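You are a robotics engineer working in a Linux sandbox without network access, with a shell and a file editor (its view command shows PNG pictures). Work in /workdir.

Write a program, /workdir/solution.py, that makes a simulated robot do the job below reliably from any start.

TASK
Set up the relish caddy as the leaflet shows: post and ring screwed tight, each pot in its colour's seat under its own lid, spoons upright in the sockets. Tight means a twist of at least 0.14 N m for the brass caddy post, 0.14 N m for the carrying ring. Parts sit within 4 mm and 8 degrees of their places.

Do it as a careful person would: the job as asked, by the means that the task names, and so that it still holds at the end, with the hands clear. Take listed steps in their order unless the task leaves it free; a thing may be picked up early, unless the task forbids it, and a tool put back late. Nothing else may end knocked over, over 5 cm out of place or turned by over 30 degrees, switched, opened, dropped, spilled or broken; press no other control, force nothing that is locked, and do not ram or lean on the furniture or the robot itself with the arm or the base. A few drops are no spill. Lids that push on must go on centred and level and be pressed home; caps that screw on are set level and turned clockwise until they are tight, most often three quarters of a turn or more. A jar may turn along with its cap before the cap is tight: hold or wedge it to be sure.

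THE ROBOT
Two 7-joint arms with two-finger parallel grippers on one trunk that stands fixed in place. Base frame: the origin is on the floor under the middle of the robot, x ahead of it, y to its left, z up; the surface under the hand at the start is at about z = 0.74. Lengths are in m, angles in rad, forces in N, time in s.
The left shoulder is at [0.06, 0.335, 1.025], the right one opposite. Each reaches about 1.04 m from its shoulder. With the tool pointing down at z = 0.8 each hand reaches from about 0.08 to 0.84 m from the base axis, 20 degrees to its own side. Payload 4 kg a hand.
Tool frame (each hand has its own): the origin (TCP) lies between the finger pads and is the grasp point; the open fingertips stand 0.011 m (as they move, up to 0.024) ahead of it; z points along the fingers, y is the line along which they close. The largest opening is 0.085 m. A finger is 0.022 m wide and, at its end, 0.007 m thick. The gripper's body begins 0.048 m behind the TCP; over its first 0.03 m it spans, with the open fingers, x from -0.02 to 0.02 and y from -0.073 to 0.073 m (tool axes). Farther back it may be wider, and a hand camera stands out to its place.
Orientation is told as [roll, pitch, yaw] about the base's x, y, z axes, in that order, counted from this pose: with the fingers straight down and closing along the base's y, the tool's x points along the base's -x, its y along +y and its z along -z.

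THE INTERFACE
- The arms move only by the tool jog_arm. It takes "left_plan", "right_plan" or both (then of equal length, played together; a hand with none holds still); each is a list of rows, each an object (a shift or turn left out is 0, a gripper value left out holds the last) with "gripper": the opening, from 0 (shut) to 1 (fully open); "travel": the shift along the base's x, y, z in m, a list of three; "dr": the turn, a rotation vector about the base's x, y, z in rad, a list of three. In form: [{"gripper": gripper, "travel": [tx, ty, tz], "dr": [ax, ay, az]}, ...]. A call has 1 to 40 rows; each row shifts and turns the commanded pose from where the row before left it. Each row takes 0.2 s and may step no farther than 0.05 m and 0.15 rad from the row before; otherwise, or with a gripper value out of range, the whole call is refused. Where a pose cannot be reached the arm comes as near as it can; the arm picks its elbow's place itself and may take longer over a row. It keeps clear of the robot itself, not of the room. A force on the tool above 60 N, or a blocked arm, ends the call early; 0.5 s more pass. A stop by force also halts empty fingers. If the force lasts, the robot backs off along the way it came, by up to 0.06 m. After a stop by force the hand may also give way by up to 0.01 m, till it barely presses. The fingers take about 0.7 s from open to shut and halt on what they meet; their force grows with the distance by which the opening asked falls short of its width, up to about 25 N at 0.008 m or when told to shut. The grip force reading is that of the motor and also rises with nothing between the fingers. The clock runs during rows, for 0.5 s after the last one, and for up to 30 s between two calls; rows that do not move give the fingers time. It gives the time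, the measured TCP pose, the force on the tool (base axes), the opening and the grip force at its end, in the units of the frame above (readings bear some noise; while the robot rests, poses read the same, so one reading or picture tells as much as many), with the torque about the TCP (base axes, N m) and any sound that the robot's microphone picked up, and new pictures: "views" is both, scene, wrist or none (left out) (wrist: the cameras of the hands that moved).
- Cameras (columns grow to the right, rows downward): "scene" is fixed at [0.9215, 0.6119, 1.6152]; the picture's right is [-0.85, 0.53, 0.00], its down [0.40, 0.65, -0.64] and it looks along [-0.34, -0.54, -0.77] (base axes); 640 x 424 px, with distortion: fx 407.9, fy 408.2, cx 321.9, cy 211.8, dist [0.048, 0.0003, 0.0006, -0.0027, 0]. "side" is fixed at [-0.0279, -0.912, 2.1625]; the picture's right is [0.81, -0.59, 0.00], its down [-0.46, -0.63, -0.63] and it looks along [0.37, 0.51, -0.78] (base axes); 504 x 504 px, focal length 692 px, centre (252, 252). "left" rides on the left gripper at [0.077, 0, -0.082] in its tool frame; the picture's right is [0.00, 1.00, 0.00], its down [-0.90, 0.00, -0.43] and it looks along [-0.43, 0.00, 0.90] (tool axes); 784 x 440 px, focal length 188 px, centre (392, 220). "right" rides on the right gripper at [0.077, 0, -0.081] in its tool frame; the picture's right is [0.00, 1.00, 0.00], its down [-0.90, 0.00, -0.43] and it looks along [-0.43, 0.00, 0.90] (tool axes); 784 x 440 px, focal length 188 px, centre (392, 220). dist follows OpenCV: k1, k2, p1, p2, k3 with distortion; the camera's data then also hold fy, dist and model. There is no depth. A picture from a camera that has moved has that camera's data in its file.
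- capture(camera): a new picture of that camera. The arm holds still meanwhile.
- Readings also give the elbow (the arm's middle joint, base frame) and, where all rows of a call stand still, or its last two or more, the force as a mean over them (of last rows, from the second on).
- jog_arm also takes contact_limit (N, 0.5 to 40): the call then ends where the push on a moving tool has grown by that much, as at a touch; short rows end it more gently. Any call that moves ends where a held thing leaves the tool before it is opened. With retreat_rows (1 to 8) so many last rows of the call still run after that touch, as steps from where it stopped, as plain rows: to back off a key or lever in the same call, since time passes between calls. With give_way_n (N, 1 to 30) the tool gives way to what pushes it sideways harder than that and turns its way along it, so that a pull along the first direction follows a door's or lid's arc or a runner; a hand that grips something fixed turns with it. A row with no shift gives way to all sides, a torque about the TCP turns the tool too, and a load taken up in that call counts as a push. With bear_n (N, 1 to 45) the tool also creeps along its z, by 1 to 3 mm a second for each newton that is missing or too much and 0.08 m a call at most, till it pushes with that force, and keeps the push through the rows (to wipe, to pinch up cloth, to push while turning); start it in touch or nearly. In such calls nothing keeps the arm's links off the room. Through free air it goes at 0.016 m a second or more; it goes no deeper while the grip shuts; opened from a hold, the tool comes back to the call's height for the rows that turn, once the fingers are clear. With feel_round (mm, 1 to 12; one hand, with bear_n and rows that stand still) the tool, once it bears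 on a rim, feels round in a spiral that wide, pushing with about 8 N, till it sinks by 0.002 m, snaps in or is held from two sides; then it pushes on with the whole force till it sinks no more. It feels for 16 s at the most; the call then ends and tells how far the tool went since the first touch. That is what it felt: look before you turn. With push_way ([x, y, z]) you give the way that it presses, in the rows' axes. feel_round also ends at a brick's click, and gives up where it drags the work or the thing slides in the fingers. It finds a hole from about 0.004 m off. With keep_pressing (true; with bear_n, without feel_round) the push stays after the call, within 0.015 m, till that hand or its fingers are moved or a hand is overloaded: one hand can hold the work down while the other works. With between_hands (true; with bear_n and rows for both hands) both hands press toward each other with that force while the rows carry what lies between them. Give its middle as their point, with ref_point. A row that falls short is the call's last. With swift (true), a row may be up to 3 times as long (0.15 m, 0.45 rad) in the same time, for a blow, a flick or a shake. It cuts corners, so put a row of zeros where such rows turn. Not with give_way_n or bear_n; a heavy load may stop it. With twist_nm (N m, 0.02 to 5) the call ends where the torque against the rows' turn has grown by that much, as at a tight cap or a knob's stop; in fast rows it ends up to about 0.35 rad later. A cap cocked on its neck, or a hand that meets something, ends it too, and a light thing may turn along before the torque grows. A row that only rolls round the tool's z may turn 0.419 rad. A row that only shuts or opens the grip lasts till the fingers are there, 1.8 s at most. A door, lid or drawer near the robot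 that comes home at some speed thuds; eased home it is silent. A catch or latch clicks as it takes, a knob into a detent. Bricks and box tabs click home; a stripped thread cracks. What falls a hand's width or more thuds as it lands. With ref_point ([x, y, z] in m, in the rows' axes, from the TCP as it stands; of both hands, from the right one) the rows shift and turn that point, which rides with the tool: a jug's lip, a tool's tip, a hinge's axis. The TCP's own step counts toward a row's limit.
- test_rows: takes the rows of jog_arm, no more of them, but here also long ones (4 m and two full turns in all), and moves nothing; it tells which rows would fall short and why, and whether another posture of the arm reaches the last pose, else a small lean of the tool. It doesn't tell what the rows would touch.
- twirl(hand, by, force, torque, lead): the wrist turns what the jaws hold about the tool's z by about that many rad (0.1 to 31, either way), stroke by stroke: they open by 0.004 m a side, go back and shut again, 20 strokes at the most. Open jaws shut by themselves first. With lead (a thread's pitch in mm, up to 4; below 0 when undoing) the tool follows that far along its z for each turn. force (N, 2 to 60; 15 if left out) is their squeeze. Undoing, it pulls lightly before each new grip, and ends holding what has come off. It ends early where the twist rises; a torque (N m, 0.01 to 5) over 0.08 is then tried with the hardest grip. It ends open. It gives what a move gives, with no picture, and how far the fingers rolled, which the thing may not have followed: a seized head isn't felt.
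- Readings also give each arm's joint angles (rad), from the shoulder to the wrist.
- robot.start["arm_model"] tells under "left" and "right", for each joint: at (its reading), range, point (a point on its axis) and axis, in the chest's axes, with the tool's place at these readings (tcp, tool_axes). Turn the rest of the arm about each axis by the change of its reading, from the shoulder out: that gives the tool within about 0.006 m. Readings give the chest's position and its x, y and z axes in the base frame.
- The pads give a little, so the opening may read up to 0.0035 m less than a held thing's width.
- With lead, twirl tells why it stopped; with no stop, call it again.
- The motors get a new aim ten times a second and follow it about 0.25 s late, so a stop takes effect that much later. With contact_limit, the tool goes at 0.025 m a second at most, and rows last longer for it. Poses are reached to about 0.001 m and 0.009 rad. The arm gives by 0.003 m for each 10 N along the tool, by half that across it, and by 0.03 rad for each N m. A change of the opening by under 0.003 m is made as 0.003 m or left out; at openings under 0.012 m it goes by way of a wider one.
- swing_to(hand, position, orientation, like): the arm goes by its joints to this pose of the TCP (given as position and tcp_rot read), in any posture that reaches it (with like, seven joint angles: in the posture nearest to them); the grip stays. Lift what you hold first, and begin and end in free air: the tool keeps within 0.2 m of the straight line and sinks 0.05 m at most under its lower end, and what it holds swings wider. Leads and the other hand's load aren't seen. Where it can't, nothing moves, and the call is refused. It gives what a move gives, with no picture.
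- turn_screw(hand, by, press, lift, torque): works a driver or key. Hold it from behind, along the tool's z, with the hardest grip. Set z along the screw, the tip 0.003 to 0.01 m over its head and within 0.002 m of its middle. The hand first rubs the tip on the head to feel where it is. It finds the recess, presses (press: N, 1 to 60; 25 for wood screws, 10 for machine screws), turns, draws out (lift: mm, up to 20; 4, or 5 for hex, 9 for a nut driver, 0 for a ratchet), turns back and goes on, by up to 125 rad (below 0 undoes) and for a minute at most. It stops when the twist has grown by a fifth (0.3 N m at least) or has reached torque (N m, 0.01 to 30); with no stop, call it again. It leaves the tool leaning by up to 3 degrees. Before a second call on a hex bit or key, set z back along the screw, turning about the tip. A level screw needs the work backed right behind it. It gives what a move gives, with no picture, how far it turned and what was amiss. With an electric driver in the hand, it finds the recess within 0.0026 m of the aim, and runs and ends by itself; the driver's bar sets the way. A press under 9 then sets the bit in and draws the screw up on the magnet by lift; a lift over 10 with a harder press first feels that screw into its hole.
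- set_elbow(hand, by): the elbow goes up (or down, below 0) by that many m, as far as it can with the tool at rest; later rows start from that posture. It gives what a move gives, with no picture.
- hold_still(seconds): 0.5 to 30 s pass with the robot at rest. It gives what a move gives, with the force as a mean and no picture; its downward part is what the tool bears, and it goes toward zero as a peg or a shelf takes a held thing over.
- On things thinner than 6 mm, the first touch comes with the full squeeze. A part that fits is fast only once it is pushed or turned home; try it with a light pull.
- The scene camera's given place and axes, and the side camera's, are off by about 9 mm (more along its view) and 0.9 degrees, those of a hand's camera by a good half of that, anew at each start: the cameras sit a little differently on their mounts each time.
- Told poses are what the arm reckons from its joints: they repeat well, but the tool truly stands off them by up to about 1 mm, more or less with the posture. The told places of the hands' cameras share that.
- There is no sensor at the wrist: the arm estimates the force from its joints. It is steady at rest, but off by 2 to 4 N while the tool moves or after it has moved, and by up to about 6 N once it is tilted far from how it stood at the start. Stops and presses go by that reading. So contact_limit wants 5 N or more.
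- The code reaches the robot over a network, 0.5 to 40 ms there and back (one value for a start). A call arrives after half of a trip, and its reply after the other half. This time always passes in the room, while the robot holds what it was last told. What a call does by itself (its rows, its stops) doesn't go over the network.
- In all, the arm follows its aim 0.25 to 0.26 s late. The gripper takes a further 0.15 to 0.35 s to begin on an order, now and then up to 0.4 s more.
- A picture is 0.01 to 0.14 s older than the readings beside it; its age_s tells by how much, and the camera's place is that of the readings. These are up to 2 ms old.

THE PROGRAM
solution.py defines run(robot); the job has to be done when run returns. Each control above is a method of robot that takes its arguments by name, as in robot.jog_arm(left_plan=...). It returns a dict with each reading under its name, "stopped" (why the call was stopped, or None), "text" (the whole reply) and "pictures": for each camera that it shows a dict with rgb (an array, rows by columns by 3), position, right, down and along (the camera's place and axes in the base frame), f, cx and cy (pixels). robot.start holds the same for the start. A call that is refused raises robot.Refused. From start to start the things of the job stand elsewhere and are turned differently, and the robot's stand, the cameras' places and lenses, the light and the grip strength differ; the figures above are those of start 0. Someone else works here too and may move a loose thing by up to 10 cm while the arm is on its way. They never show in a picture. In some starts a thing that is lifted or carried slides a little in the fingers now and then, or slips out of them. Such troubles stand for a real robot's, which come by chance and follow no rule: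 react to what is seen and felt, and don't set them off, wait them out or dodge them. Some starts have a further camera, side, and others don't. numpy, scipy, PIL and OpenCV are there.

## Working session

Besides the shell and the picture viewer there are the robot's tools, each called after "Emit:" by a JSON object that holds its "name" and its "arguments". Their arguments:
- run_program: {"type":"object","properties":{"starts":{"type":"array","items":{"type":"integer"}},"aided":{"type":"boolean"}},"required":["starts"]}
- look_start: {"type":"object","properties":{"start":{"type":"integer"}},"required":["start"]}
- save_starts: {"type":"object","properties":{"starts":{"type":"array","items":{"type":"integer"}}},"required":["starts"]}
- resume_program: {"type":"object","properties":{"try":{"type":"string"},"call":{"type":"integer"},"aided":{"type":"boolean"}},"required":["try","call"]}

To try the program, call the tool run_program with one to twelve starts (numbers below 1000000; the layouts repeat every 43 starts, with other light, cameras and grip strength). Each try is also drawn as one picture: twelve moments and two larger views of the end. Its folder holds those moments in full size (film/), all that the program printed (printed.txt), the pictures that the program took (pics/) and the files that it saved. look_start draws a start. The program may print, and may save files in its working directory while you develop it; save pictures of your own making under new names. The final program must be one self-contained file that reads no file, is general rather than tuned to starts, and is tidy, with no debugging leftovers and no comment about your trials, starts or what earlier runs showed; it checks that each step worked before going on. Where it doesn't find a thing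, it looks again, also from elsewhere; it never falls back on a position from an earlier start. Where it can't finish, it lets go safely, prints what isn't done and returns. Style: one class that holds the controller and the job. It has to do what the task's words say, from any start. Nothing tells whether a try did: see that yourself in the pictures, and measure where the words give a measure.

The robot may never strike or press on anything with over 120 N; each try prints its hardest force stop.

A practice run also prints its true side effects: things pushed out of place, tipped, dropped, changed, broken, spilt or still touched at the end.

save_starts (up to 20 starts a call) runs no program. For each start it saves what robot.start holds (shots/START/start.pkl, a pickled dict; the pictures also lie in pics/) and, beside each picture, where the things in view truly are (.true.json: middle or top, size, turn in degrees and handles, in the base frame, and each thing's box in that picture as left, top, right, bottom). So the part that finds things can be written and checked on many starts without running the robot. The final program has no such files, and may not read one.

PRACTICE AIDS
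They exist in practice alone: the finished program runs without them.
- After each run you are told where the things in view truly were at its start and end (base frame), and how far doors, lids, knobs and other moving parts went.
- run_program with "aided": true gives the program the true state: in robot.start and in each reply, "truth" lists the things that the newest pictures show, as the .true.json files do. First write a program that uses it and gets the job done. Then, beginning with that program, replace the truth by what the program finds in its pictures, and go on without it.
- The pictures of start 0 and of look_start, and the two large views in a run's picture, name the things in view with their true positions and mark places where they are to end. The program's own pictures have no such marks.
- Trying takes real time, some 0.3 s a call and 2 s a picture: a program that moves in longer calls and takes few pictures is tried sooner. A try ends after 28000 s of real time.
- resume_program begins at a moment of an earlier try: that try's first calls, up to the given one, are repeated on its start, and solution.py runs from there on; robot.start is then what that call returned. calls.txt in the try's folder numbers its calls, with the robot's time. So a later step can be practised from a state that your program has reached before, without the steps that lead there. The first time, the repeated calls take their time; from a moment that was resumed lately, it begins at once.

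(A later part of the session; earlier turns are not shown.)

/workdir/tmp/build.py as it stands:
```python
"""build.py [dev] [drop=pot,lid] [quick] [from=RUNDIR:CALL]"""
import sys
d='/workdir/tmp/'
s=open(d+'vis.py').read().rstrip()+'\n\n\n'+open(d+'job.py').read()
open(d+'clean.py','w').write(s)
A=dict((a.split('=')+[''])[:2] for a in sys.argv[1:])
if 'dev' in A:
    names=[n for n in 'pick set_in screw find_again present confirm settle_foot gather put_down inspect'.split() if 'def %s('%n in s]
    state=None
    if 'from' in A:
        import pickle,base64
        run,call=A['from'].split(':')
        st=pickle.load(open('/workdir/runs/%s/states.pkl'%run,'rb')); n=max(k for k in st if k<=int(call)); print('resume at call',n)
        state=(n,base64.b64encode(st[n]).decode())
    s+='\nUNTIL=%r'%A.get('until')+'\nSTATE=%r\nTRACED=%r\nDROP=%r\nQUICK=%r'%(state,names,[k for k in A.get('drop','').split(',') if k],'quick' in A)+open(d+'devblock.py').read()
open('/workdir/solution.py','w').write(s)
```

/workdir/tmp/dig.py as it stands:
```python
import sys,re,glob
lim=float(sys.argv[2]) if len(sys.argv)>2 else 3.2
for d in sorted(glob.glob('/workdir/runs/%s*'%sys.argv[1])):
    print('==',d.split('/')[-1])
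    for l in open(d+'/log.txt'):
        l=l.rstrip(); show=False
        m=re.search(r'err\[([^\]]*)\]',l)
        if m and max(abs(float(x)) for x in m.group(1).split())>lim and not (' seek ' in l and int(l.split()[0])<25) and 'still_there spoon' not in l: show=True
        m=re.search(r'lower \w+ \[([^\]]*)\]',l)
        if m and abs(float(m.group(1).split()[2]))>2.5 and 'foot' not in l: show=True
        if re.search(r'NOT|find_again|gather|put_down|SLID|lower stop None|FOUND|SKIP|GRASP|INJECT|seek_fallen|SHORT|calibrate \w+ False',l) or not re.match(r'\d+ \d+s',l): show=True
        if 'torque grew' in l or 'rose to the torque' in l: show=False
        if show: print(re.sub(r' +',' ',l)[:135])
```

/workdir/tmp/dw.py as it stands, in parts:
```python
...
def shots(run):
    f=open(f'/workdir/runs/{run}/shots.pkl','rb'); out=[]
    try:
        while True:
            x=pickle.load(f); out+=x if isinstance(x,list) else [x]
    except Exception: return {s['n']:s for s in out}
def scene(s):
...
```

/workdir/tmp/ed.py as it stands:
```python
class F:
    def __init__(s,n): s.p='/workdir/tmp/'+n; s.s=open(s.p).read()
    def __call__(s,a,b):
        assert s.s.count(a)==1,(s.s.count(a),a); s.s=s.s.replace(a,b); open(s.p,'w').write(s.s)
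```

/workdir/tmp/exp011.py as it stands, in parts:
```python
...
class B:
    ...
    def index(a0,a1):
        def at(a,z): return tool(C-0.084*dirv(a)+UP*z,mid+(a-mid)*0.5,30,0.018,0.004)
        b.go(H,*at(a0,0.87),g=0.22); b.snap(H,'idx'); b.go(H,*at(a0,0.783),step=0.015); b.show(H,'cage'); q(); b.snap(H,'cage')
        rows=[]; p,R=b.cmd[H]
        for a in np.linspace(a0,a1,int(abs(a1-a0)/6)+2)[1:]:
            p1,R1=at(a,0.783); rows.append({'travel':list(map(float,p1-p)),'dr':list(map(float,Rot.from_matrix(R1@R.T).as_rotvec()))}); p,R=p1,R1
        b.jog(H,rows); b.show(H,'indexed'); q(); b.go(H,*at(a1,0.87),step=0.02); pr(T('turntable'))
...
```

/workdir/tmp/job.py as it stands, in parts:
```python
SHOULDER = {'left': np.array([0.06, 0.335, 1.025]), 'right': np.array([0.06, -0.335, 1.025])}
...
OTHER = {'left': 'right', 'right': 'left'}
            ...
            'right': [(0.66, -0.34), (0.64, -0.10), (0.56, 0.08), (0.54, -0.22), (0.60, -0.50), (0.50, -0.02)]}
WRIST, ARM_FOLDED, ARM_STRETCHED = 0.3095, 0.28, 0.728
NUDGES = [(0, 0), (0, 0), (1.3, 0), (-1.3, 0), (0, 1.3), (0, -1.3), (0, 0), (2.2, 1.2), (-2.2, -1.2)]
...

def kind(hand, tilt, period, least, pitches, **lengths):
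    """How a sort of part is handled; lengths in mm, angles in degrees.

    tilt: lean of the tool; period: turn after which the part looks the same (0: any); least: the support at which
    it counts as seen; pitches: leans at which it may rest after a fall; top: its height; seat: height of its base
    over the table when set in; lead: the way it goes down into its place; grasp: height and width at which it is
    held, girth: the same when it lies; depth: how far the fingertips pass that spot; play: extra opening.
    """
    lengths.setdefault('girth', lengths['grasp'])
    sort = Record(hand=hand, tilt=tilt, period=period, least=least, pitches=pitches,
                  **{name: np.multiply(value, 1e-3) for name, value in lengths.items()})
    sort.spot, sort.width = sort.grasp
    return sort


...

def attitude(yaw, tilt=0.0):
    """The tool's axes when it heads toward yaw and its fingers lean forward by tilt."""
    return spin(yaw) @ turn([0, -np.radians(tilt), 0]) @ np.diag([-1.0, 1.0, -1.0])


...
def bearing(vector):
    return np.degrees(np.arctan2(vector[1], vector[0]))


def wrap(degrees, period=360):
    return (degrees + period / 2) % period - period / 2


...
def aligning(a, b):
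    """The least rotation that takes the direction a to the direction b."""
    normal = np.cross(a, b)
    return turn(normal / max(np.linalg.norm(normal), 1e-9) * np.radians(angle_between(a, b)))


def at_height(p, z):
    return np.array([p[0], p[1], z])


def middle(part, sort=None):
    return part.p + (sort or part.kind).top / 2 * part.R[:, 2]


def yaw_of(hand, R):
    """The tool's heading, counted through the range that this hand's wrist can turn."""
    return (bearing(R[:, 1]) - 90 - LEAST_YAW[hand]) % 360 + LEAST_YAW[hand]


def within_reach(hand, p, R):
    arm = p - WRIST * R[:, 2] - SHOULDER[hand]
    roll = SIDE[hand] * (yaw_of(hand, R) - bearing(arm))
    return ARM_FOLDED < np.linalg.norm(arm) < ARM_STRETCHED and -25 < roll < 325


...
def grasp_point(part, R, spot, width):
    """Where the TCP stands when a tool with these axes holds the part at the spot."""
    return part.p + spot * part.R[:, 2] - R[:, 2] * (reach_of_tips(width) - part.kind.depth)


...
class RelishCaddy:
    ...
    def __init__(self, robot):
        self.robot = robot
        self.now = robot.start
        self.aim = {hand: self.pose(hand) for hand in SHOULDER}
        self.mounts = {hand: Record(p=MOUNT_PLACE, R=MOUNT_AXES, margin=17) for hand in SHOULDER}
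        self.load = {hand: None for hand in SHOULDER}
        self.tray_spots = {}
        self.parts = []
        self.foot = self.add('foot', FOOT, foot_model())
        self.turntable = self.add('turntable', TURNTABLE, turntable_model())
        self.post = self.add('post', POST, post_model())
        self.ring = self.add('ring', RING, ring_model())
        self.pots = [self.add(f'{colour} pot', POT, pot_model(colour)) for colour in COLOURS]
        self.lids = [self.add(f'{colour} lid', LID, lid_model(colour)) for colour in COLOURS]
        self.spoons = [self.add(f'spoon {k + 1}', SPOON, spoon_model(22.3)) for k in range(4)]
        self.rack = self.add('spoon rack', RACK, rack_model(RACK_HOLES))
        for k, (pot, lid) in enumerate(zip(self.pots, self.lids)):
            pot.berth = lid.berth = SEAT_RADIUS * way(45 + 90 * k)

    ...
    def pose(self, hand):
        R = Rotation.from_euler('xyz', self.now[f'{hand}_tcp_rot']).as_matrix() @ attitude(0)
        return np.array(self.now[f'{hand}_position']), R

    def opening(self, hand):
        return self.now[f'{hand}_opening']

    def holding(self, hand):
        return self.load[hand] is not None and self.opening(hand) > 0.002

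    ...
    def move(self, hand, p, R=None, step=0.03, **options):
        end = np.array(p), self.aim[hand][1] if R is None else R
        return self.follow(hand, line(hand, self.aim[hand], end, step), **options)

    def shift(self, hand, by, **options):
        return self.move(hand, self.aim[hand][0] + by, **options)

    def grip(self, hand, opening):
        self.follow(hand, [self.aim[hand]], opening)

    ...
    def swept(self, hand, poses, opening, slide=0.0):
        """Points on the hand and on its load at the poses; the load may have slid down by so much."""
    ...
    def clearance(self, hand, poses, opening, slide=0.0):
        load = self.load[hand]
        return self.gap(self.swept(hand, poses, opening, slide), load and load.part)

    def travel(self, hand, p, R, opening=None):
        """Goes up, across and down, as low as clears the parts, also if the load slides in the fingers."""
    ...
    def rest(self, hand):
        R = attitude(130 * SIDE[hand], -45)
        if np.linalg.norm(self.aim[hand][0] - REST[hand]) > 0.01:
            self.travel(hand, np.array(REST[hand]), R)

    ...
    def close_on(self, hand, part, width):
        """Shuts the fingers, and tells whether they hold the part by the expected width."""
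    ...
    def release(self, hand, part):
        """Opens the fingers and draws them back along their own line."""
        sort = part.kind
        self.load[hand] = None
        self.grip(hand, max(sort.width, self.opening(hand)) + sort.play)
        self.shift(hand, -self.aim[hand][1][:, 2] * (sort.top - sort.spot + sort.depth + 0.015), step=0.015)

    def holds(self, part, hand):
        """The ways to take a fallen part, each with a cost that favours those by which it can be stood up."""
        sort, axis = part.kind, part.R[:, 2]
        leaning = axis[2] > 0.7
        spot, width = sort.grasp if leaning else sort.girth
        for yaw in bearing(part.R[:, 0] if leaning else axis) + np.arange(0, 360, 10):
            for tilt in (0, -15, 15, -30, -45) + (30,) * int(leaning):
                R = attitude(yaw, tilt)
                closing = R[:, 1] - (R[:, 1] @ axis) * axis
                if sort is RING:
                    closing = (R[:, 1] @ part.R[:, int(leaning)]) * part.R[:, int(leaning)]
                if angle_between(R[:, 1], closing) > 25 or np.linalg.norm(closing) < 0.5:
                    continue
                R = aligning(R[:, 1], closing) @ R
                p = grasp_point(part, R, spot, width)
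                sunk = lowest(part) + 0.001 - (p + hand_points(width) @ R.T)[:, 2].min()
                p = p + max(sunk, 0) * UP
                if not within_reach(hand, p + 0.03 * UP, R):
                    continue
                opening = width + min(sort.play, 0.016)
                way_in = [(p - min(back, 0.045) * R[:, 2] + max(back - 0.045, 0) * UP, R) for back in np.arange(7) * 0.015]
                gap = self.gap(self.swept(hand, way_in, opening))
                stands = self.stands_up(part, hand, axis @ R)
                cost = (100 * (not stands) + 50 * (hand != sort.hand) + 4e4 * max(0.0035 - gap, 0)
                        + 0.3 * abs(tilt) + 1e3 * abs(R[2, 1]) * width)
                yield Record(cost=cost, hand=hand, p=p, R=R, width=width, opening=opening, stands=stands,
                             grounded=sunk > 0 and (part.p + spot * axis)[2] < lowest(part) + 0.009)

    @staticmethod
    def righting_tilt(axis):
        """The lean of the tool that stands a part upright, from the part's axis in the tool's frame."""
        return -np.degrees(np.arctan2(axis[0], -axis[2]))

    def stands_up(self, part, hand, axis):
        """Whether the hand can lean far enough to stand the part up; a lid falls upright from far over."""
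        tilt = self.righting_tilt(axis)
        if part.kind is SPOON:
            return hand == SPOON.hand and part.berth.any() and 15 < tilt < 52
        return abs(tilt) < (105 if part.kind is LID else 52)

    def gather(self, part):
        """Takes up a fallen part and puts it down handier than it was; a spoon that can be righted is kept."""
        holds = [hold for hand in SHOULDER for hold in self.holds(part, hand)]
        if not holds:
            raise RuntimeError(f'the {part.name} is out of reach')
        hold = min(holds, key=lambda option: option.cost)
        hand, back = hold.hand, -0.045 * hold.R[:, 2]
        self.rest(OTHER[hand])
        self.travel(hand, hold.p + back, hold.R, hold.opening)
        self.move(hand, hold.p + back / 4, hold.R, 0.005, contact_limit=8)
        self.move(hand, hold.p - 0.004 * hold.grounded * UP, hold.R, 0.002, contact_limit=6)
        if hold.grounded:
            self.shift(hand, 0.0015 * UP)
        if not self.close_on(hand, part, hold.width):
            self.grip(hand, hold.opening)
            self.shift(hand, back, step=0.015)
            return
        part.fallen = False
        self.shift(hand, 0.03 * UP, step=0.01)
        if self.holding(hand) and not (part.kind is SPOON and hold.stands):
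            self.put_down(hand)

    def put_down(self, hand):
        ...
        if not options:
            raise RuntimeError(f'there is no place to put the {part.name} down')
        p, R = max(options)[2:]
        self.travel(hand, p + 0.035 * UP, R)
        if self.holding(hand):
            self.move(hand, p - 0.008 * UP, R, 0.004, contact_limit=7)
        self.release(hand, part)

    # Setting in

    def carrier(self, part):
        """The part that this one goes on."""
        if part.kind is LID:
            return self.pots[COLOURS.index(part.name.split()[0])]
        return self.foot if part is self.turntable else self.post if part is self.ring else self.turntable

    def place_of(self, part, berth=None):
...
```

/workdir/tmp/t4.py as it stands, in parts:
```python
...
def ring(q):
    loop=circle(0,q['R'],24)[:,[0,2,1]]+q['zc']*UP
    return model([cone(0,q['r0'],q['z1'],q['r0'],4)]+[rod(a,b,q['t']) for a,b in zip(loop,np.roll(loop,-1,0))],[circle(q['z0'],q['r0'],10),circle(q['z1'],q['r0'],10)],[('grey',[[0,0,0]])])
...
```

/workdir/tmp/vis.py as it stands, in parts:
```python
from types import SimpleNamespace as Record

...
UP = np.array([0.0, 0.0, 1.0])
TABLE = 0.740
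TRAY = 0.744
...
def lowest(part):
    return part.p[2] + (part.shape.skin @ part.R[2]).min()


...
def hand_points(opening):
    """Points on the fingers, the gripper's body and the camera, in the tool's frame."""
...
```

```bash
cd /workdir; cat > tmp/e2.py <<'E'
import sys; sys.path.insert(0,'/workdir/tmp')
from ed import F
j=F('job.py')
a=j.s.index("def kind(hand"); b=j.s.index("def attitude(")
j(j.s[a:b],'''def kind(hand, tilt, period, least, pitches, girths=(), **lengths):
    """How a sort of part is handled; lengths in mm, angles in degrees.

    tilt: lean of the tool; period: turn after which the part looks the same (0: any); least: the support at which
    it counts as seen; pitches: leans at which it may rest after a fall; girths: height, width and own axis (None:
    any across) of the holds on it when it lies, the handiest first; top: its height; seat: height of its base over
    the table when set in; lead: the way it goes down into its place; grasp: height and width at which it is held
    when it stands; depth: how far the fingertips pass that spot; play: extra opening.
    """
    sort = Record(hand=hand, tilt=tilt, period=period, least=least, pitches=pitches,
                  girths=[(1e-3 * spot, 1e-3 * width, axis) for spot, width, axis in girths],
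                  **{name: np.multiply(value, 1e-3) for name, value in lengths.items()})
    sort.spot, sort.width = sort.grasp
    return sort


FOOT = kind('left', 0, 0, 0.45, (0,), top=67, seat=0, lead=0, grasp=(44, 13), depth=12, play=24)
TURNTABLE = kind('left', 0, 360, 0.36, (0, 10, 20, 30), top=35, seat=20, lead=47, grasp=(24, 28), depth=12, play=16)
POST = kind('left', 0, 0, 0.45, (0, 87, 75, 100), [(64.5, 26, None), (36, 10.4, None), (7, 20, None)],
            top=94, seat=60, lead=7, grasp=(64.5, 26), depth=14, play=16)
RING = kind('left', 0, 180, 0.45, (0, 96, 82, 110), [(34, 44, 0), (28, 55.7, 2)],
            top=56, seat=145, lead=5, grasp=(34, 5.5), depth=9, play=26)
POT = kind('right', 30, 0, 0.48, (0, 90, 15, 75, 105, 30, 60, 45, 180, 165, 120), [(32, 50, None), (27.5, 55, 2)],
           top=55, seat=28, lead=10, grasp=(38, 50), depth=13, play=13)
LID = kind('right', 30, 0, 0.48, (0, 15, 135, 30, 150, 120, 45, 180, 165, 60, 75, 90, 105), [(8, 49.5, None)],
           top=30, seat=76.5, lead=7, grasp=(25, 18), depth=5, play=16)
SPOON = kind('right', 40, 360, 0.36, (0, 90, 78, 102, 66), [(46, 6, None), (58, 6, None), (14, 6, None)],
             top=98, seat=28, lead=22, grasp=(46, 6), depth=8, play=28)
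RACK = kind('right', 0, 360, 0.38, (0,), top=22, seat=0, lead=0, grasp=(0, 0), depth=0, play=0)


''')
a=j.s.index("    def holds(self"); b=j.s.index("    # Setting in")
j(j.s[a:b],'''    def holds(self, part, hand):
        """The ways in which a hand can reach a fallen part."""
        sort, axis = part.kind, part.R[:, 2]
        leaning = axis[2] > 0.7
        girths = [(*sort.grasp, 1 if sort is RING else None)] if leaning else sort.girths
        yaws = bearing(part.R[:, 0] if leaning else axis) + np.arange(0, 360, 10)
        for (rank, (spot, width, own)), yaw, tilt in product(enumerate(girths), yaws, (0, -15, 15, -30, 30, -45)):
            R = attitude(yaw, tilt)
            closing = R[:, 1] - (R[:, 1] @ axis) * axis if own is None else (R[:, 1] @ part.R[:, own]) * part.R[:, own]
            if np.linalg.norm(closing) < 0.9 or tilt == 30 and not leaning:
                continue
            R = aligning(R[:, 1], closing) @ R
            p = grasp_point(part, R, spot, width)
            sunk = lowest(part) + 0.001 - (p + hand_points(width) @ R.T)[:, 2].min()
            p = p + max(sunk, 0) * UP
            if within_reach(hand, p + 0.03 * UP, R):
                yield Record(hand=hand, p=p, R=R, tilt=tilt, width=width, opening=width + min(sort.play, 0.016),
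                             stands=rank == 0 and self.stands_up(part, hand, axis @ R),
                             grounded=sunk > 0 and (part.p + spot * axis)[2] < lowest(part) + 0.009)

    def cost_of(self, hold, part):
        """Favours holds with room to spare that can stand the part up and have not failed before."""
        p, R = hold.p, hold.R
        way_in = [(p - min(back, 0.045) * R[:, 2] + max(back - 0.045, 0) * UP, R) for back in np.arange(13) * 0.0075]
        gap = self.gap(self.swept(hold.hand, way_in, hold.opening))
        failures = sum(np.linalg.norm(p - old.p) < 0.015 and np.abs(R - old.R).max() < 0.3 for old in self.failed_holds)
        return (5e4 * max(0.0035 - gap, 0) + 300 * failures + 100 * (not hold.stands)
                + 150 * (hold.hand != part.kind.hand) + 0.3 * abs(hold.tilt) + 1e3 * abs(R[2, 1]) * hold.width)

    @staticmethod
    def righting_tilt(axis):
        """The lean of the tool that stands a part upright, from the part's axis in the tool's frame."""
        return -np.degrees(np.arctan2(axis[0], -axis[2]))

    def stands_up(self, part, hand, axis):
        """Whether the hand can lean far enough to stand the part up; a lid falls upright from far over."""
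        tilt = self.righting_tilt(axis)
        if part.kind is SPOON:
            return hand == SPOON.hand and part.berth.any() and 15 < tilt < 52
        return abs(tilt) < (105 if part.kind is LID else 52)

    def gather(self, part):
        """Takes up a fallen part and puts it down handier than it was; a spoon that can be righted is kept."""
        holds = [hold for hand in SHOULDER for hold in self.holds(part, hand)]
        if not holds:
            raise RuntimeError(f'the {part.name} is out of reach')
        hold = min(holds, key=lambda option: self.cost_of(option, part))
        hand, back = hold.hand, -0.045 * hold.R[:, 2]
        self.rest(OTHER[hand])
        self.travel(hand, hold.p + back, hold.R, hold.opening)
        if self.move(hand, hold.p + back / 4, hold.R, 0.005, contact_limit=8):
            self.move(hand, hold.p - 0.004 * hold.grounded * UP, hold.R, 0.002, contact_limit=6)
        arrived = np.linalg.norm(self.pose(hand)[0] - hold.p) < 0.006
        if arrived and hold.grounded:
            self.shift(hand, 0.0015 * UP)
        if not (arrived and self.close_on(hand, part, hold.width)):
            self.failed_holds.append(hold)
            self.grip(hand, hold.opening)
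            self.shift(hand, back, step=0.015)
            return
        part.fallen = False
        self.shift(hand, 0.03 * UP, step=0.01)
        if self.holding(hand) and not (part.kind is SPOON and hold.stands):
            self.put_down(hand, hold.stands)

    def put_down(self, hand, upright):
        """Sets the held part on a free spot, best on its tray: upright, or lying with its top toward its arm."""
        load, options = self.load[hand], []
        part, axis = load.part, load.R[:, 2]
        tilt = self.righting_tilt(axis)
        if upright:
            tilt = np.clip(tilt, -52, 52)
        else:
            tilt = np.clip(tilt - np.copysign(90, tilt), -50, 20) * (abs(axis[1]) < 0.5)
        spots = self.tray_spots[part.kind.hand] + SPARE_SPOTS
        for spot, yaw in product(spots, range(0, 360, 15)):
            R = attitude(yaw, tilt)
            laid = Record(p=np.zeros(3), R=R @ load.R, shape=part.shape, kind=part.kind)
            p = at_height(spot - middle(laid), TRAY - lowest(laid)) - R @ load.p
            astray = abs(wrap(bearing(-R[:, 2] if upright else R @ axis) - bearing(SHOULDER[part.kind.hand] - spot)))
            if within_reach(hand, p + 0.04 * UP, R) and (upright or astray < 50):
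                room = self.gap(at_height(spot, TRAY + 0.02)[None], part) - 0.2 * np.linalg.norm(spot - spots[0])
                gap = self.clearance(hand, [(p, R), (p - 0.04 * R[:, 2], R)], self.opening(hand) + part.kind.play)
                options.append((min(gap, 0.008) + 0.1 * room - 1e-5 * astray, -len(options), p, R))
        if not options:
            raise RuntimeError(f'there is no place to put the {part.name} down')
        p, R = max(options)[2:]
        self.travel(hand, p + 0.035 * UP, R)
        if self.holding(hand):
            self.move(hand, p - 0.008 * UP, R, 0.004, contact_limit=7)
        self.release(hand, part)

''')
j("""                self.put_down(hand)
            self.load[hand] = None""","""                self.put_down(hand, self.load[hand].part.kind is not SPOON)
            self.load[hand] = None""")
j("""        self.tray_spots = {}
""","""        self.tray_spots = {}
        self.failed_holds = []
""")
j("WRIST, ARM_FOLDED","SPARE_SPOTS = [np.array([0.41, y, TABLE]) for y in (-0.1, 0.05, 0.2)]\nWRIST, ARM_FOLDED")
v=F('vis.py')
v("from types import","from itertools import product\nfrom types import")
E
python3 tmp/e2.py; python3 tmp/build.py dev; cat > tmp/t11.py <<'E'
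from dw import *
S=shots('018_start5'); k=[n for n in S if n<=175][-1]; print(k, sorted(S)[-40:])
ks=[n for n in sorted(S) if 170<n<187]
job,v=scene(S[ks[-1]]); 
import pickle
st=pickle.load(open('/workdir/runs/018_start5/states.pkl','rb'))
parts,mounts,job.aim,job.tray_spots=pickle.loads(st[175])
for p,d in zip(job.parts,parts): vars(p).update(d)
t=time.time()
H=[h for hand in SHOULDER for h in job.holds(job.ring,hand)]
for h in H: h.cost=job.cost_of(h,job.ring)
print(len(H),time.time()-t)
for h in sorted(H,key=lambda h:h.cost)[:12]: print(h.hand,round(h.cost),round(yaw_of(h.hand,h.R)),h.tilt,h.width,h.stands,h.grounded,h.p.round(3))
print(job.ring.R.round(2))
E
cd tmp; python3 t11.py
```

```text
175 [93, 96, 101, 103, 105, 107, 118, 120, 132, 134, 136, 139, 142, 145, 146, 152, 154, 157, 160, 163, 169, 171, 173, 175, 184, 186, 194, 196, 205, 207, 216, 218, 227, 229, 238, 240, 249, 251, 260, 262]
126 1.510366678237915
left 101 259 0 0.055700000000000006 False True [0.615 0.249 0.763]
left 101 259 0 0.055700000000000006 False True [0.615 0.249 0.763]
left 101 259 0 0.055700000000000006 False True [0.615 0.249 0.763]
left 101 259 0 0.055700000000000006 False True [0.615 0.249 0.763]
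left 101 259 0 0.055700000000000006 False True [0.615 0.249 0.763]
left 101 79 0 0.055700000000000006 False True [0.615 0.249 0.763]
left 101 79 0 0.055700000000000006 False True [0.615 0.249 0.763]
left 101 79 0 0.055700000000000006 False True [0.615 0.249 0.763]
left 101 79 0 0.055700000000000006 False True [0.615 0.249 0.763]
left 101 79 0 0.055700000000000006 False True [0.615 0.249 0.763]
left 106 259 -15 0.055700000000000006 False True [0.614 0.246 0.765]
left 106 259 15 0.055700000000000006 False True [0.615 0.252 0.765]
[[-0.18 -0.03 -0.98]
 [-0.94 -0.27  0.18]
 [-0.27  0.96  0.02]]
```

```bash
cd /workdir
python3 tmp/build.py dev
```

```text
(no output)
```

Emit:
{"name": "run_program", "arguments": {"starts": [8,10,11,12,13], "aided": true}}

```text
start 8: the program ran to its end; ended at 1281 s after 573 calls; force stops 0; side effects: none; picture: runs/019_start8/film.png
truly, at the start (base frame, m): caddy foot middle [0.581, 0.194, 0.773], turned 88.0 degrees; caddy turntable middle [0.609, 0.537, 0.761], turned -51.0 degrees; red relish pot middle [0.627, -0.106, 0.771], turned -93.0 degrees; red pot lid middle [0.541, -0.025, 0.759], turned -93.0 degrees; green relish pot middle [0.636, 0.046, 0.771], turned -93.0 degrees; green pot lid middle [0.533, -0.177, 0.759], turned -93.0 degrees; yellow relish pot middle [0.623, -0.182, 0.771], turned -93.0 degrees; yellow pot lid middle [0.546, 0.051, 0.759], turned -93.0 degrees; blue relish pot middle [0.631, -0.03, 0.771], turned -93.0 degrees; blue pot lid middle [0.537, -0.101, 0.759], turned -93.0 degrees; relish spoon middle [0.716, 0.017, 0.793], turned -93.0 degrees; relish spoon middle [0.713, -0.043, 0.793], turned -93.0 degrees; relish spoon middle [0.71, -0.102, 0.793], turned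 -93.0 degrees; relish spoon middle [0.706, -0.162, 0.793], turned -93.0 degrees; brass caddy post middle [0.694, 0.393, 0.791], turned -86.0 degrees; carrying ring middle [0.544, 0.383, 0.771], turned -86.0 degrees
truly, at the end (base frame, m): caddy foot middle [0.581, 0.195, 0.773], turned 83.0 degrees; caddy turntable middle [0.582, 0.195, 0.777], turned 164.0 degrees; red relish pot middle [0.635, 0.223, 0.795], turned 110.0 degrees; red pot lid middle [0.636, 0.222, 0.831], turned 114.0 degrees; green relish pot middle [0.554, 0.248, 0.795], turned -161.0 degrees; green pot lid middle [0.555, 0.247, 0.831], turned -159.0 degrees; yellow relish pot middle [0.528, 0.166, 0.795], turned -65.0 degrees; yellow pot lid middle [0.529, 0.167, 0.831], turned -64.0 degrees; blue relish pot middle [0.61, 0.141, 0.795], turned 25.0 degrees; blue pot lid middle [0.61, 0.14, 0.831], turned 26.0 degrees; relish spoon middle [0.498, 0.218, 0.817], turned -140.0 degrees; relish spoon middle [0.603, 0.273, 0.817], turned 130.0 degrees; relish spoon middle [0.661, 0.168, 0.817], turned 40.0 degrees; relish spoon middle [0.559, 0.113, 0.817], turned -54.0 degrees; brass caddy post middle [0.581, 0.195, 0.843], turned 170.0 degrees; carrying ring middle [0.581, 0.195, 0.909], turned 105.0 degrees
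Stopped: the blue pot is lost
Not done: yellow pot
real 2371 cpu 374 MB 264

start 10: the program ran to its end; ended at 1355 s after 606 calls; force stops 0; side effects: none; picture: runs/019_start10/film.png
truly, at the start (base frame, m): caddy foot middle [0.67, 0.094, 0.773], turned 53.0 degrees; caddy turntable middle [0.661, 0.444, 0.761], turned -57.0 degrees; red relish pot middle [0.677, -0.229, 0.771], turned -91.0 degrees; red pot lid middle [0.588, -0.152, 0.759], turned -91.0 degrees; green relish pot middle [0.679, -0.077, 0.771], turned -91.0 degrees; green pot lid middle [0.586, -0.304, 0.759], turned -91.0 degrees; yellow relish pot middle [0.676, -0.305, 0.771], turned -91.0 degrees; yellow pot lid middle [0.589, -0.076, 0.759], turned -91.0 degrees; blue relish pot middle [0.678, -0.153, 0.771], turned -91.0 degrees; blue pot lid middle [0.587, -0.228, 0.759], turned -91.0 degrees; relish spoon middle [0.761, -0.102, 0.793], turned -91.0 degrees; relish spoon middle [0.76, -0.162, 0.793], turned -91.0 degrees; relish spoon middle [0.759, -0.222, 0.793], turned -91.0 degrees; relish spoon middle [0.758, -0.282, 0.793], turned -91.0 degrees; brass caddy post middle [0.731, 0.292, 0.791], turned -92.0 degrees; carrying ring middle [0.581, 0.297, 0.771], turned -92.0 degrees
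truly, at the end (base frame, m): caddy foot middle [0.67, 0.094, 0.773], turned 53.0 degrees; caddy turntable middle [0.67, 0.094, 0.777], turned 153.0 degrees; red relish pot middle [0.728, 0.113, 0.795], turned 104.0 degrees; red pot lid middle [0.728, 0.111, 0.831], turned 104.0 degrees; green relish pot middle [0.652, 0.151, 0.795], turned -170.0 degrees; green pot lid middle [0.653, 0.15, 0.831], turned -167.0 degrees; yellow relish pot middle [0.613, 0.076, 0.795], turned -77.0 degrees; yellow pot lid middle [0.614, 0.077, 0.831], turned -72.0 degrees; blue relish pot middle [0.689, 0.036, 0.795], turned 17.0 degrees; blue pot lid middle [0.688, 0.036, 0.831], turned 16.0 degrees; relish spoon middle [0.592, 0.131, 0.817], turned -150.0 degrees; relish spoon middle [0.705, 0.171, 0.817], turned 120.0 degrees; relish spoon middle [0.746, 0.059, 0.817], turned 33.0 degrees; relish spoon middle [0.633, 0.018, 0.817], turned -51.0 degrees; brass caddy post middle [0.67, 0.094, 0.843], turned 168.0 degrees; carrying ring middle [0.67, 0.094, 0.909], turned 108.0 degrees
Stopped: the green pot is lost
Not done: yellow pot
real 2463 cpu 377 MB 265

start 11: the program ran to its end; ended at 1376 s after 592 calls; force stops 0; side effects: none; picture: runs/019_start11/film.png
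truly, at the start (base frame, m): caddy foot middle [0.614, 0.103, 0.773], turned -44.0 degrees; caddy turntable middle [0.647, 0.424, 0.761], turned -48.0 degrees; red relish pot middle [0.683, -0.222, 0.771], turned -90.0 degrees; red pot lid middle [0.592, -0.147, 0.759], turned -90.0 degrees; green relish pot middle [0.681, -0.071, 0.771], turned -90.0 degrees; green pot lid middle [0.593, -0.299, 0.759], turned -90.0 degrees; yellow relish pot middle [0.683, -0.298, 0.771], turned -90.0 degrees; yellow pot lid middle [0.591, -0.071, 0.759], turned -90.0 degrees; blue relish pot middle [0.682, -0.147, 0.771], turned -90.0 degrees; blue pot lid middle [0.593, -0.223, 0.759], turned -90.0 degrees; relish spoon middle [0.764, -0.094, 0.793], turned -90.0 degrees; relish spoon middle [0.764, -0.154, 0.793], turned -90.0 degrees; relish spoon middle [0.765, -0.214, 0.793], turned -90.0 degrees; relish spoon middle [0.765, -0.274, 0.793], turned -90.0 degrees; brass caddy post middle [0.741, 0.285, 0.791], turned -83.0 degrees; carrying ring middle [0.592, 0.266, 0.771], turned -83.0 degrees
truly, at the end (base frame, m): caddy foot middle [0.614, 0.103, 0.773], turned -44.0 degrees; caddy turntable middle [0.614, 0.103, 0.777], turned 157.0 degrees; red relish pot middle [0.67, 0.126, 0.795], turned 110.0 degrees; red pot lid middle [0.671, 0.125, 0.831], turned 111.0 degrees; green relish pot middle [0.592, 0.159, 0.795], turned -162.0 degrees; green pot lid middle [0.593, 0.159, 0.831], turned -161.0 degrees; yellow relish pot middle [0.558, 0.081, 0.795], turned -66.0 degrees; yellow pot lid middle [0.559, 0.082, 0.831], turned -66.0 degrees; blue relish pot middle [0.636, 0.047, 0.795], turned 21.0 degrees; blue pot lid middle [0.636, 0.046, 0.831], turned 22.0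 degrees; relish spoon middle [0.535, 0.132, 0.817], turned -146.0 degrees; relish spoon middle [0.644, 0.183, 0.817], turned 127.0 degrees; relish spoon middle [0.691, 0.071, 0.817], turned 42.0 degrees; relish spoon middle [0.583, 0.028, 0.817], turned -46.0 degrees; brass caddy post middle [0.614, 0.103, 0.843], turned 178.0 degrees; carrying ring middle [0.614, 0.103, 0.909], turned -70.0 degrees
Stopped: the red pot is lost
Not done: yellow pot, blue pot
real 2554 cpu 482 MB 284

start 12: the program ran to its end; ended at 1461 s after 650 calls; force stops 0; side effects: none; picture: runs/019_start12/film.png
truly, at the start (base frame, m): caddy foot middle [0.647, 0.06, 0.773], turned -171.0 degrees; caddy turntable middle [0.665, 0.404, 0.761], turned -58.0 degrees; red relish pot middle [0.677, -0.262, 0.771], turned -89.0 degrees; red pot lid middle [0.586, -0.187, 0.759], turned -89.0 degrees; green relish pot middle [0.675, -0.11, 0.771], turned -89.0 degrees; green pot lid middle [0.589, -0.339, 0.759], turned -89.0 degrees; yellow relish pot middle [0.679, -0.338, 0.771], turned -89.0 degrees; yellow pot lid middle [0.585, -0.111, 0.759], turned -89.0 degrees; blue relish pot middle [0.676, -0.186, 0.771], turned -89.0 degrees; blue pot lid middle [0.587, -0.263, 0.759], turned -89.0 degrees; relish spoon middle [0.757, -0.132, 0.793], turned -89.0 degrees; relish spoon middle [0.758, -0.192, 0.793], turned -89.0 degrees; relish spoon middle [0.759, -0.252, 0.793], turned -89.0 degrees; relish spoon middle [0.76, -0.312, 0.793], turned -89.0 degrees; brass caddy post middle [0.733, 0.251, 0.791], turned -93.0 degrees; carrying ring middle [0.583, 0.258, 0.771], turned -93.0 degrees
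truly, at the end (base frame, m): caddy foot middle [0.647, 0.06, 0.773], turned -171.0 degrees; caddy turntable middle [0.647, 0.06, 0.777], turned 153.0 degrees; red relish pot middle [0.706, 0.078, 0.795], turned 106.0 degrees; red pot lid middle [0.706, 0.077, 0.831], turned 106.0 degrees; green relish pot middle [0.63, 0.118, 0.795], turned -164.0 degrees; green pot lid middle [0.631, 0.117, 0.831], turned -165.0 degrees; yellow relish pot middle [0.59, 0.043, 0.795], turned -70.0 degrees; yellow pot lid middle [0.591, 0.043, 0.831], turned -70.0 degrees; blue relish pot middle [0.665, 0.002, 0.795], turned 17.0 degrees; blue pot lid middle [0.665, 0.002, 0.831], turned 18.0 degrees; relish spoon middle [0.576, 0.099, 0.817], turned -151.0 degrees; relish spoon middle [0.684, 0.137, 0.817], turned 119.0 degrees; relish spoon middle [0.722, 0.022, 0.817], turned 52.0 degrees; relish spoon middle [0.61, -0.012, 0.817], turned -50.0 degrees; brass caddy post middle [0.647, 0.06, 0.843], turned 167.0 degrees; carrying ring middle [0.647, 0.06, 0.909], turned 107.0 degrees
Stopped: the red pot is lost
Not done: yellow pot, blue pot
real 2705 cpu 537 MB 265

start 13: the program ran to its end; ended at 1288 s after 574 calls; force stops 0; side effects: none; picture: runs/019_start13/film.png
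truly, at the start (base frame, m): caddy foot middle [0.643, 0.192, 0.773], turned 156.0 degrees; caddy turntable middle [0.639, 0.541, 0.761], turned -49.0 degrees; red relish pot middle [0.68, -0.157, 0.771], turned -89.0 degrees; red pot lid middle [0.589, -0.082, 0.759], turned -89.0 degrees; green relish pot middle [0.679, -0.005, 0.771], turned -89.0 degrees; green pot lid middle [0.591, -0.234, 0.759], turned -89.0 degrees; yellow relish pot middle [0.681, -0.233, 0.771], turned -89.0 degrees; yellow pot lid middle [0.589, -0.006, 0.759], turned -89.0 degrees; blue relish pot middle [0.679, -0.081, 0.771], turned -89.0 degrees; blue pot lid middle [0.59, -0.158, 0.759], turned -89.0 degrees; relish spoon middle [0.761, -0.029, 0.793], turned -89.0 degrees; relish spoon middle [0.762, -0.089, 0.793], turned -89.0 degrees; relish spoon middle [0.762, -0.149, 0.793], turned -89.0 degrees; relish spoon middle [0.763, -0.209, 0.793], turned -89.0 degrees; brass caddy post middle [0.73, 0.4, 0.791], turned -84.0 degrees; carrying ring middle [0.58, 0.384, 0.771], turned -84.0 degrees
truly, at the end (base frame, m): caddy foot middle [0.644, 0.193, 0.773], turned 156.0 degrees; caddy turntable middle [0.644, 0.193, 0.777], turned 161.0 degrees; red relish pot middle [0.699, 0.218, 0.795], turned 115.0 degrees; red pot lid middle [0.7, 0.217, 0.831], turned 115.0 degrees; green relish pot middle [0.619, 0.248, 0.795], turned -158.0 degrees; green pot lid middle [0.62, 0.247, 0.831], turned -157.0 degrees; yellow relish pot middle [0.59, 0.168, 0.795], turned -63.0 degrees; yellow pot lid middle [0.59, 0.168, 0.831], turned -63.0 degrees; blue relish pot middle [0.67, 0.138, 0.795], turned 24.0 degrees; blue pot lid middle [0.67, 0.137, 0.831], turned 25.0 degrees; relish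 spoon middle [0.562, 0.22, 0.817], turned -143.0 degrees; relish spoon middle [0.669, 0.273, 0.817], turned 127.0 degrees; relish spoon middle [0.723, 0.162, 0.817], turned 48.0 degrees; relish spoon middle [0.617, 0.114, 0.817], turned -42.0 degrees; brass caddy post middle [0.644, 0.193, 0.843], turned 177.0 degrees; carrying ring middle [0.644, 0.193, 0.909], turned 112.0 degrees
Stopped: the red pot is lost
Not done: yellow pot
real 2474 cpu 405 MB 265
```

```bash
cd /workdir; for s in 8 10 11 12 13; do echo == $s; sed -n '1,/inspect/p' runs/019_start$s/log.txt > /tmp/l.txt; mkdir -p runs/tmpdig; cp /tmp/l.txt runs/tmpdig/log.txt; python3 tmp/dig.py tmpdig | tail -n +2; done; rm -r runs/tmpdig; sed -n '/inspect/,$p' runs/019_start8/log.txt | cut -c1-150 | head -40
```

```text
== 8
 | 25 set_elbow left hand out of reach, approached as far as the arm can: row 1
474 922s lower stop [0.5 0.6 21.8] F [0.0, 0.5, 2.7] o 0.006
== 10
163 443s measure_load green pot ok 0.71/0.47/0.89 d6.4 err[9.4 -1.4 -6.5] tilt 15.2/true 0
163 443s put_down
167 453s find_again green pot
171 459s seek_fallen green pot ok 0.71/0.96/1.00 err[1.5 -1.3 0.8]
171 459s FOUND green pot [632.5 -191.3 771.5] standing cpu 41
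 | 180 jog_arm stopped in row 4 (right hand): the held thing left the tool; the commanded pose is now the measured one
180 470s SHORT right [-16.4 262.0 -40.5] [-0.223, 0.731, -0.857, 1.808, 1.342, 0.717, 1.74] o 0.0392
180 470s find_again green pot
184 474s seek_fallen green pot ok 0.72/0.95/1.00 err[1.2 -1.5 0.7]
184 474s FOUND green pot [632.2 -193.5 771.5] standing cpu 42
254 584s still_there red pot 0.72/0.70/1.00 d[2.8 -0.1 0.0] err[3.6 -2.3 0.5]
478 932s track turntable NOT 0.29/0.80/0.48 d1.1 err[2.1 -0.7 0.5] dyaw 7.1
481 940s lower stop [0.9 0.2 19.0] F [-0.1, 1.0, 1.7] o 0.0061
486 944s track turntable NOT 0.32/0.80/0.48 d2.7 err[2.2 -0.3 0.5] dyaw 6.2
== 11
 | 29 set_elbow left hand out of reach, approached as far as the arm can: row 1
 | 94 twirl fingers rolled: 0.803 | strokes: 1
113 307s measure_load ring ok 0.68/0.99/0.26 d20.3 err[-0.8 10.2 -18.6] tilt 5.0/true 0 dyaw 0.3
113 307s put_down
117 317s find_again ring
121 320s seek_fallen ring ok 0.58/0.96/1.00 err[1.2 -0.5 0.1] tilt 2.2/true 0 dyaw 3.7
121 320s FOUND ring [639.2 421.5 772.0] standing cpu 49
500 990s track turntable NOT 0.34/0.93/0.44 d0.2 err[-0.7 -0.8 0.5] dyaw 11.7
== 12
 | 25 set_elbow left hand out of reach, approached as far as the arm can: row 1
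 | 42 jog_arm stopped in row 3 (left hand): the held thing left the tool; the commanded pose is now the measured one
42 106s SHORT left [-17.2 -343.6 -11.4] [-0.374, 0.923, -0.579, 1.084, 0.48, 1.251, 2.419] o 0.0
42 106s find_again turntable
46 109s seek_fallen turntable ok 0.75/1.00/1.00 err[-0.1 0.5 0.7] dyaw 0.2
46 109s FOUND turntable [664.9 404.5 761.5] standing cpu 38
119 294s measure_load ring ok 0.67/0.99/0.30 d33.5 err[0.8 19.9 -30.0] tilt 9.5/true 0 dyaw -0.2
119 294s put_down
123 304s find_again ring
127 308s seek_fallen ring ok 0.70/0.99/1.00 err[0.4 0.4 0.6] tilt 96.5/true 97 dyaw -0.3
127 308s FOUND ring [673.4 372.4 750.6] fallen cpu 47
127 308s gather ring
132 322s GRASP ring left True 0.0439 yaw 155 tilt -0 z 0.7658
133 323s put_down
137 335s find_again ring
141 339s seek_fallen ring ok 0.72/0.93/1.00 err[-0.9 -0.1 0.8] tilt 95.2/true 97 dyaw -0.2
141 339s FOUND ring [665.1 403.9 750.8] fallen cpu 49
141 339s gather ring
146 355s GRASP ring left True 0.0439 yaw 181 tilt -45 z 0.7667
147 356s put_down
152 371s find_again ring
 | 153 set_elbow left hand out of reach, approached as far as the arm can: row 1
157 379s seek_fallen ring ok 0.71/0.99/1.00 err[-0.0 -0.4 1.5] tilt 1.2/true 0 dyaw 0.5
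157 379s FOUND ring [665.0 404.6 772.0] standing cpu 51
209 524s sits_right ring 0.52/0.99/1.00 d[-1.5 3.2 -1.1] err[-0.4 3.4 -1.1] tilt 1.5/true 0 dyaw 0.2
232 568s lower stop [0.6 0.2 6.0] F [-1.0, 1.0, -0.3] o 0.05
242 578s lower stop [-0.1 0.6 5.9] F [-0.3, 1.5, -2.4] o 0.05
249 586s lower stop [1.6 0.2 7.9] F [-1.9, -1.4, -0.1] o 0.05
323 701s lower stop [0.6 0.0 5.8] F [0.7, 1.1, -0.2] o 0.05
506 985s measure_load spoon 1 ok 0.72/0.80/0.31 d1.8 err[-3.5 0.4 0.2] tilt 1.9/true 0
516 1000s track turntable NOT 0.33/0.80/0.48 d2.5 err[-0.9 3.1 0.5] dyaw 3.8
535 1032s measure_load spoon 2 ok 0.67/0.80/0.32 d2.0 err[-3.8 0.9 0.5] tilt 1.6/true 0
590 1129s measure_load spoon 4 ok 0.76/0.80/0.31 d2.0 err[-3.3 0.1 0.3] tilt 1.6/true 0
599 1144s sits_right spoon 4 0.52/0.83/0.76 d[-2.0 0.6 0.8] err[-6.0 -1.3 0.8] tilt 2.2/true 3
== 13
 | 25 set_elbow left hand out of reach, approached as far as the arm can: row 1
173 465s lower stop [0.2 0.7 6.0] F [-1.7, 0.0, 0.0] o 0.05
460 894s lower stop [0.6 -0.2 19.9] F [-2.1, -1.2, 2.2] o 0.006
522 997s inspect
524 1001s      track turntable ok 0.61/0.80/0.45 d0.6 err[-0.1 -1.7 0.5] dyaw -0.3
535 1029s      sits_right yellow pot 0.49/0.95/0.52 d[-1.6 2.2 4.7]  err[0.3 0.4 5.2] tilt 2.4/true 0
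535 1029s find_again yellow pot
   | 536 jog_arm right hand out of reach, approached as far as the arm can: row 26 (row 26: joint 4 at its end (1 is at the shoulder); short by 0.009 
536 1035s   SHORT right [1.7 9.1 -65.1] [0.7, 1.208, -0.874, 0.037, 0.86, 1.918, 2.909] o 0.0
   | 538 jog_arm right hand out of reach, approached as far as the arm can: row 2 (row 2: joint 4 at its end (1 is at the shoulder); short by 0.025 m 
538 1036s   SHORT right [-33.1 50.2 -100.3] [0.77, 1.208, -0.864, 0.04, 0.85, 1.906, 2.862] o 0.0
539 1036s      seek_fallen yellow pot ok 0.62/0.98/0.62 err[2.2 3.6 -2.3] tilt 55.0/true 0
539 1036s   FOUND yellow pot [530.2 169.6 792.7] fallen cpu 122
539 1036s      sits_right blue pot 0.54/0.89/0.56 d[-1.1 0.2 4.6]  err[-0.1 -0.9 5.1] tilt 2.7/true 0
539 1036s find_again blue pot
543 1071s      seek_fallen blue pot ok 0.51/0.80/0.53 err[114.0 106.5 -7.6] tilt 57.3/true 0
   | 544 jog_arm right hand out of reach, approached as far as the arm can: row 7 (row 7: joint 4 at its end (1 is at the shoulder); short by 0.012 m 
544 1103s   SHORT right [11.2 1.7 -97.3] [0.702, 1.253, -0.827, 0.019, 0.908, 1.531, 2.894] o 0.0
   | 546 jog_arm right hand out of reach, approached as far as the arm can: row 3 (row 3: joint 4 at its end (1 is at the shoulder); short by 0.032 m 
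546 1105s   SHORT right [-19.0 25.6 -77.1] [0.771, 1.232, -0.798, 0.091, 0.911, 1.508, 2.777] o 0.0
547 1105s      seek_fallen blue pot NOT 0.19/0.03/1.00 err[140.7 108.2 1.5] tilt 176.6/true 0
551 1110s      seek_fallen blue pot NOT 0.44/0.99/0.75 err[-0.0 -1.3 6.9] tilt 5.5/true 0
555 1144s      seek_fallen blue pot ok 0.58/0.97/0.52 err[1.2 3.5 5.0] tilt 11.0/true 0
559 1179s      seek_fallen blue pot NOT 0.45/0.93/0.56 err[1.9 -0.4 5.1] tilt 9.6/true 0
563 1196s      NOTHING blue pot
568 1224s      seek_fallen blue pot NOT 0.46/0.81/0.93 err[-0.2 -0.8 8.2] tilt 3.9/true 0
572 1258s      seek_fallen blue pot NOT 0.43/0.21/1.00 err[186.5 195.6 -18.2] tilt 78.4/true 0
```

```bash
cd /workdir; sed -n '/^15[0-9] /,/^19[0-9] /p' runs/019_start10/log.txt | cut -c1-150 | head -32; echo; sed -n '/^22[2-9] /,/^26[0-9] /p' runs/019_start12/log.txt | cut -c1-150| head -30; echo;  sed -n '/^47[0-9] /,/^49[0-9] /p' runs/019_start10/log.txt | cut -c1-150| head -30
```

```text
155 434s      track turntable ok 0.66/0.99/0.88 d1.4 err[1.3 -1.9 0.5] dyaw -0.1
155 434s pick green pot
157 436s      track green pot ok 0.77/0.98/1.00 d0.4 err[1.1 -2.1 0.5]
160 440s      still_there green pot 0.64/0.67/0.99 d[0.1 0.1 0.0]  err[1.2 -2.0 0.5]
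163 443s      measure_load green pot ok 0.71/0.47/0.89 d6.4 err[9.4 -1.4 -6.5] tilt 15.2/true 0
163 443s put_down
165 451s   touch stop [-0.3 0.1 -8.1] F [1.5, -0.3, 3.6]
167 453s find_again green pot
171 459s      seek_fallen green pot ok 0.71/0.96/1.00 err[1.5 -1.3 0.8]
171 459s   FOUND green pot [632.5 -191.3 771.5] standing cpu 41
171 459s present
171 459s pick green pot
173 462s      track green pot ok 0.79/0.94/1.00 d1.0 err[0.5 -1.7 0.5]
176 465s      still_there green pot 0.75/0.56/0.98 d[1.1 0.1 0.0]  err[1.7 -1.6 0.5]
179 468s      measure_load green pot ok 0.80/0.54/0.79 d0.6 err[-0.4 -1.8 0.2] tilt 1.0/true 0
179 468s set_in green pot
   | 180 jog_arm stopped in row 4 (right hand): the held thing left the tool; the commanded pose is now the measured one
180 470s   SHORT right [-16.4 262.0 -40.5] [-0.223, 0.731, -0.857, 1.808, 1.342, 0.717, 1.74] o 0.0392
180 470s find_again green pot
184 474s      seek_fallen green pot ok 0.72/0.95/1.00 err[1.2 -1.5 0.7]
184 474s   FOUND green pot [632.2 -193.5 771.5] standing cpu 42
184 474s present
184 474s pick green pot
186 477s      track green pot ok 0.78/0.92/1.00 d0.7 err[0.6 -1.7 0.5]
189 480s      still_there green pot 0.69/0.56/0.99 d[0.7 -0.0 0.0]  err[1.2 -1.7 0.5]
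192 484s      measure_load green pot ok 0.81/0.49/0.78 d0.9 err[0.4 -2.3 0.1] tilt 1.1/true 0

223 553s      still_there green pot 0.70/0.56/1.00 d[0.4 0.5 0.0]  err[-1.1 2.5 0.5]
226 556s      measure_load green pot ok 0.80/0.52/0.79 d0.2 err[-1.0 1.7 0.2] tilt 1.1/true 0
226 556s set_in green pot
230 564s      track turntable ok 0.60/0.99/0.53 d0.5 err[-1.9 1.5 0.5] dyaw 0.5
230 564s      measure_load green pot ok 0.65/0.61/0.79 d1.1 err[-1.5 1.5 0.5] tilt 0.1/true 1
232 568s   lower stop [0.6 0.2 6.0] F [-1.0, 1.0, -0.3] o 0.05
237 572s      track turntable ok 0.63/0.99/0.53 d0.2 err[-1.7 1.6 0.5] dyaw 0.3
237 572s      measure_load green pot ok 0.67/0.61/0.79 d0.1 err[-2.0 1.6 0.6] tilt 0.4/true 1
242 578s   lower stop [-0.1 0.6 5.9] F [-0.3, 1.5, -2.4] o 0.05
247 582s      track turntable ok 0.64/0.99/0.53 d0.1 err[-1.6 1.6 0.5] dyaw 0.3
247 582s      measure_load green pot ok 0.66/0.63/0.79 d0.5 err[-2.5 1.2 0.8] tilt 0.2/true 1
249 586s   lower stop [1.6 0.2 7.9] F [-1.9, -1.4, -0.1] o 0.05
254 590s      track turntable ok 0.63/0.99/0.54 d0.6 err[-1.3 1.2 0.5] dyaw -0.1
254 590s      measure_load green pot ok 0.66/0.62/0.79 d0.3 err[-1.5 0.7 0.6] tilt 0.1/true 1
256 594s   lower stop [-1.7 -0.5 -0.4] F [0.3, 0.2, 0.9] o 0.05
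258 597s confirm green pot
262 602s      track turntable ok 0.52/0.99/0.61 d0.4 err[-1.5 1.4 -0.5] dyaw 0.6

472 920s      still_there spoon 2 0.62/0.96/1.00 d[-0.1 -0.6 -0.0]  err[0.5 -2.1 -0.0]
474 924s set_in spoon 2
478 932s      track turntable NOT 0.29/0.80/0.48 d1.1 err[2.1 -0.7 0.5] dyaw 7.1
478 932s      seek turntable ok 0.41/0.80/0.56 d2.8 err[-0.5 0.2 0.5] dyaw 0.6
478 932s      measure_load spoon 2 ok 0.76/0.80/0.33 d1.1 err[0.3 -0.1 -0.1]
481 940s   lower stop [0.9 0.2 19.0] F [-0.1, 1.0, 1.7] o 0.0061
486 944s      track turntable NOT 0.32/0.80/0.48 d2.7 err[2.2 -0.3 0.5] dyaw 6.2
486 944s      seek turntable ok 0.41/0.80/0.56 d0.4 err[-0.4 0.6 0.5] dyaw 0.0
486 944s      measure_load spoon 2 ok 0.72/0.80/0.31 d0.9 err[1.2 -0.6 -0.4] tilt 0.3/true 1
489 952s   lower free [0.4 0.2 0.0] F [1.3, -2.0, 6.1] o 0.0061
491 956s confirm spoon 2
```

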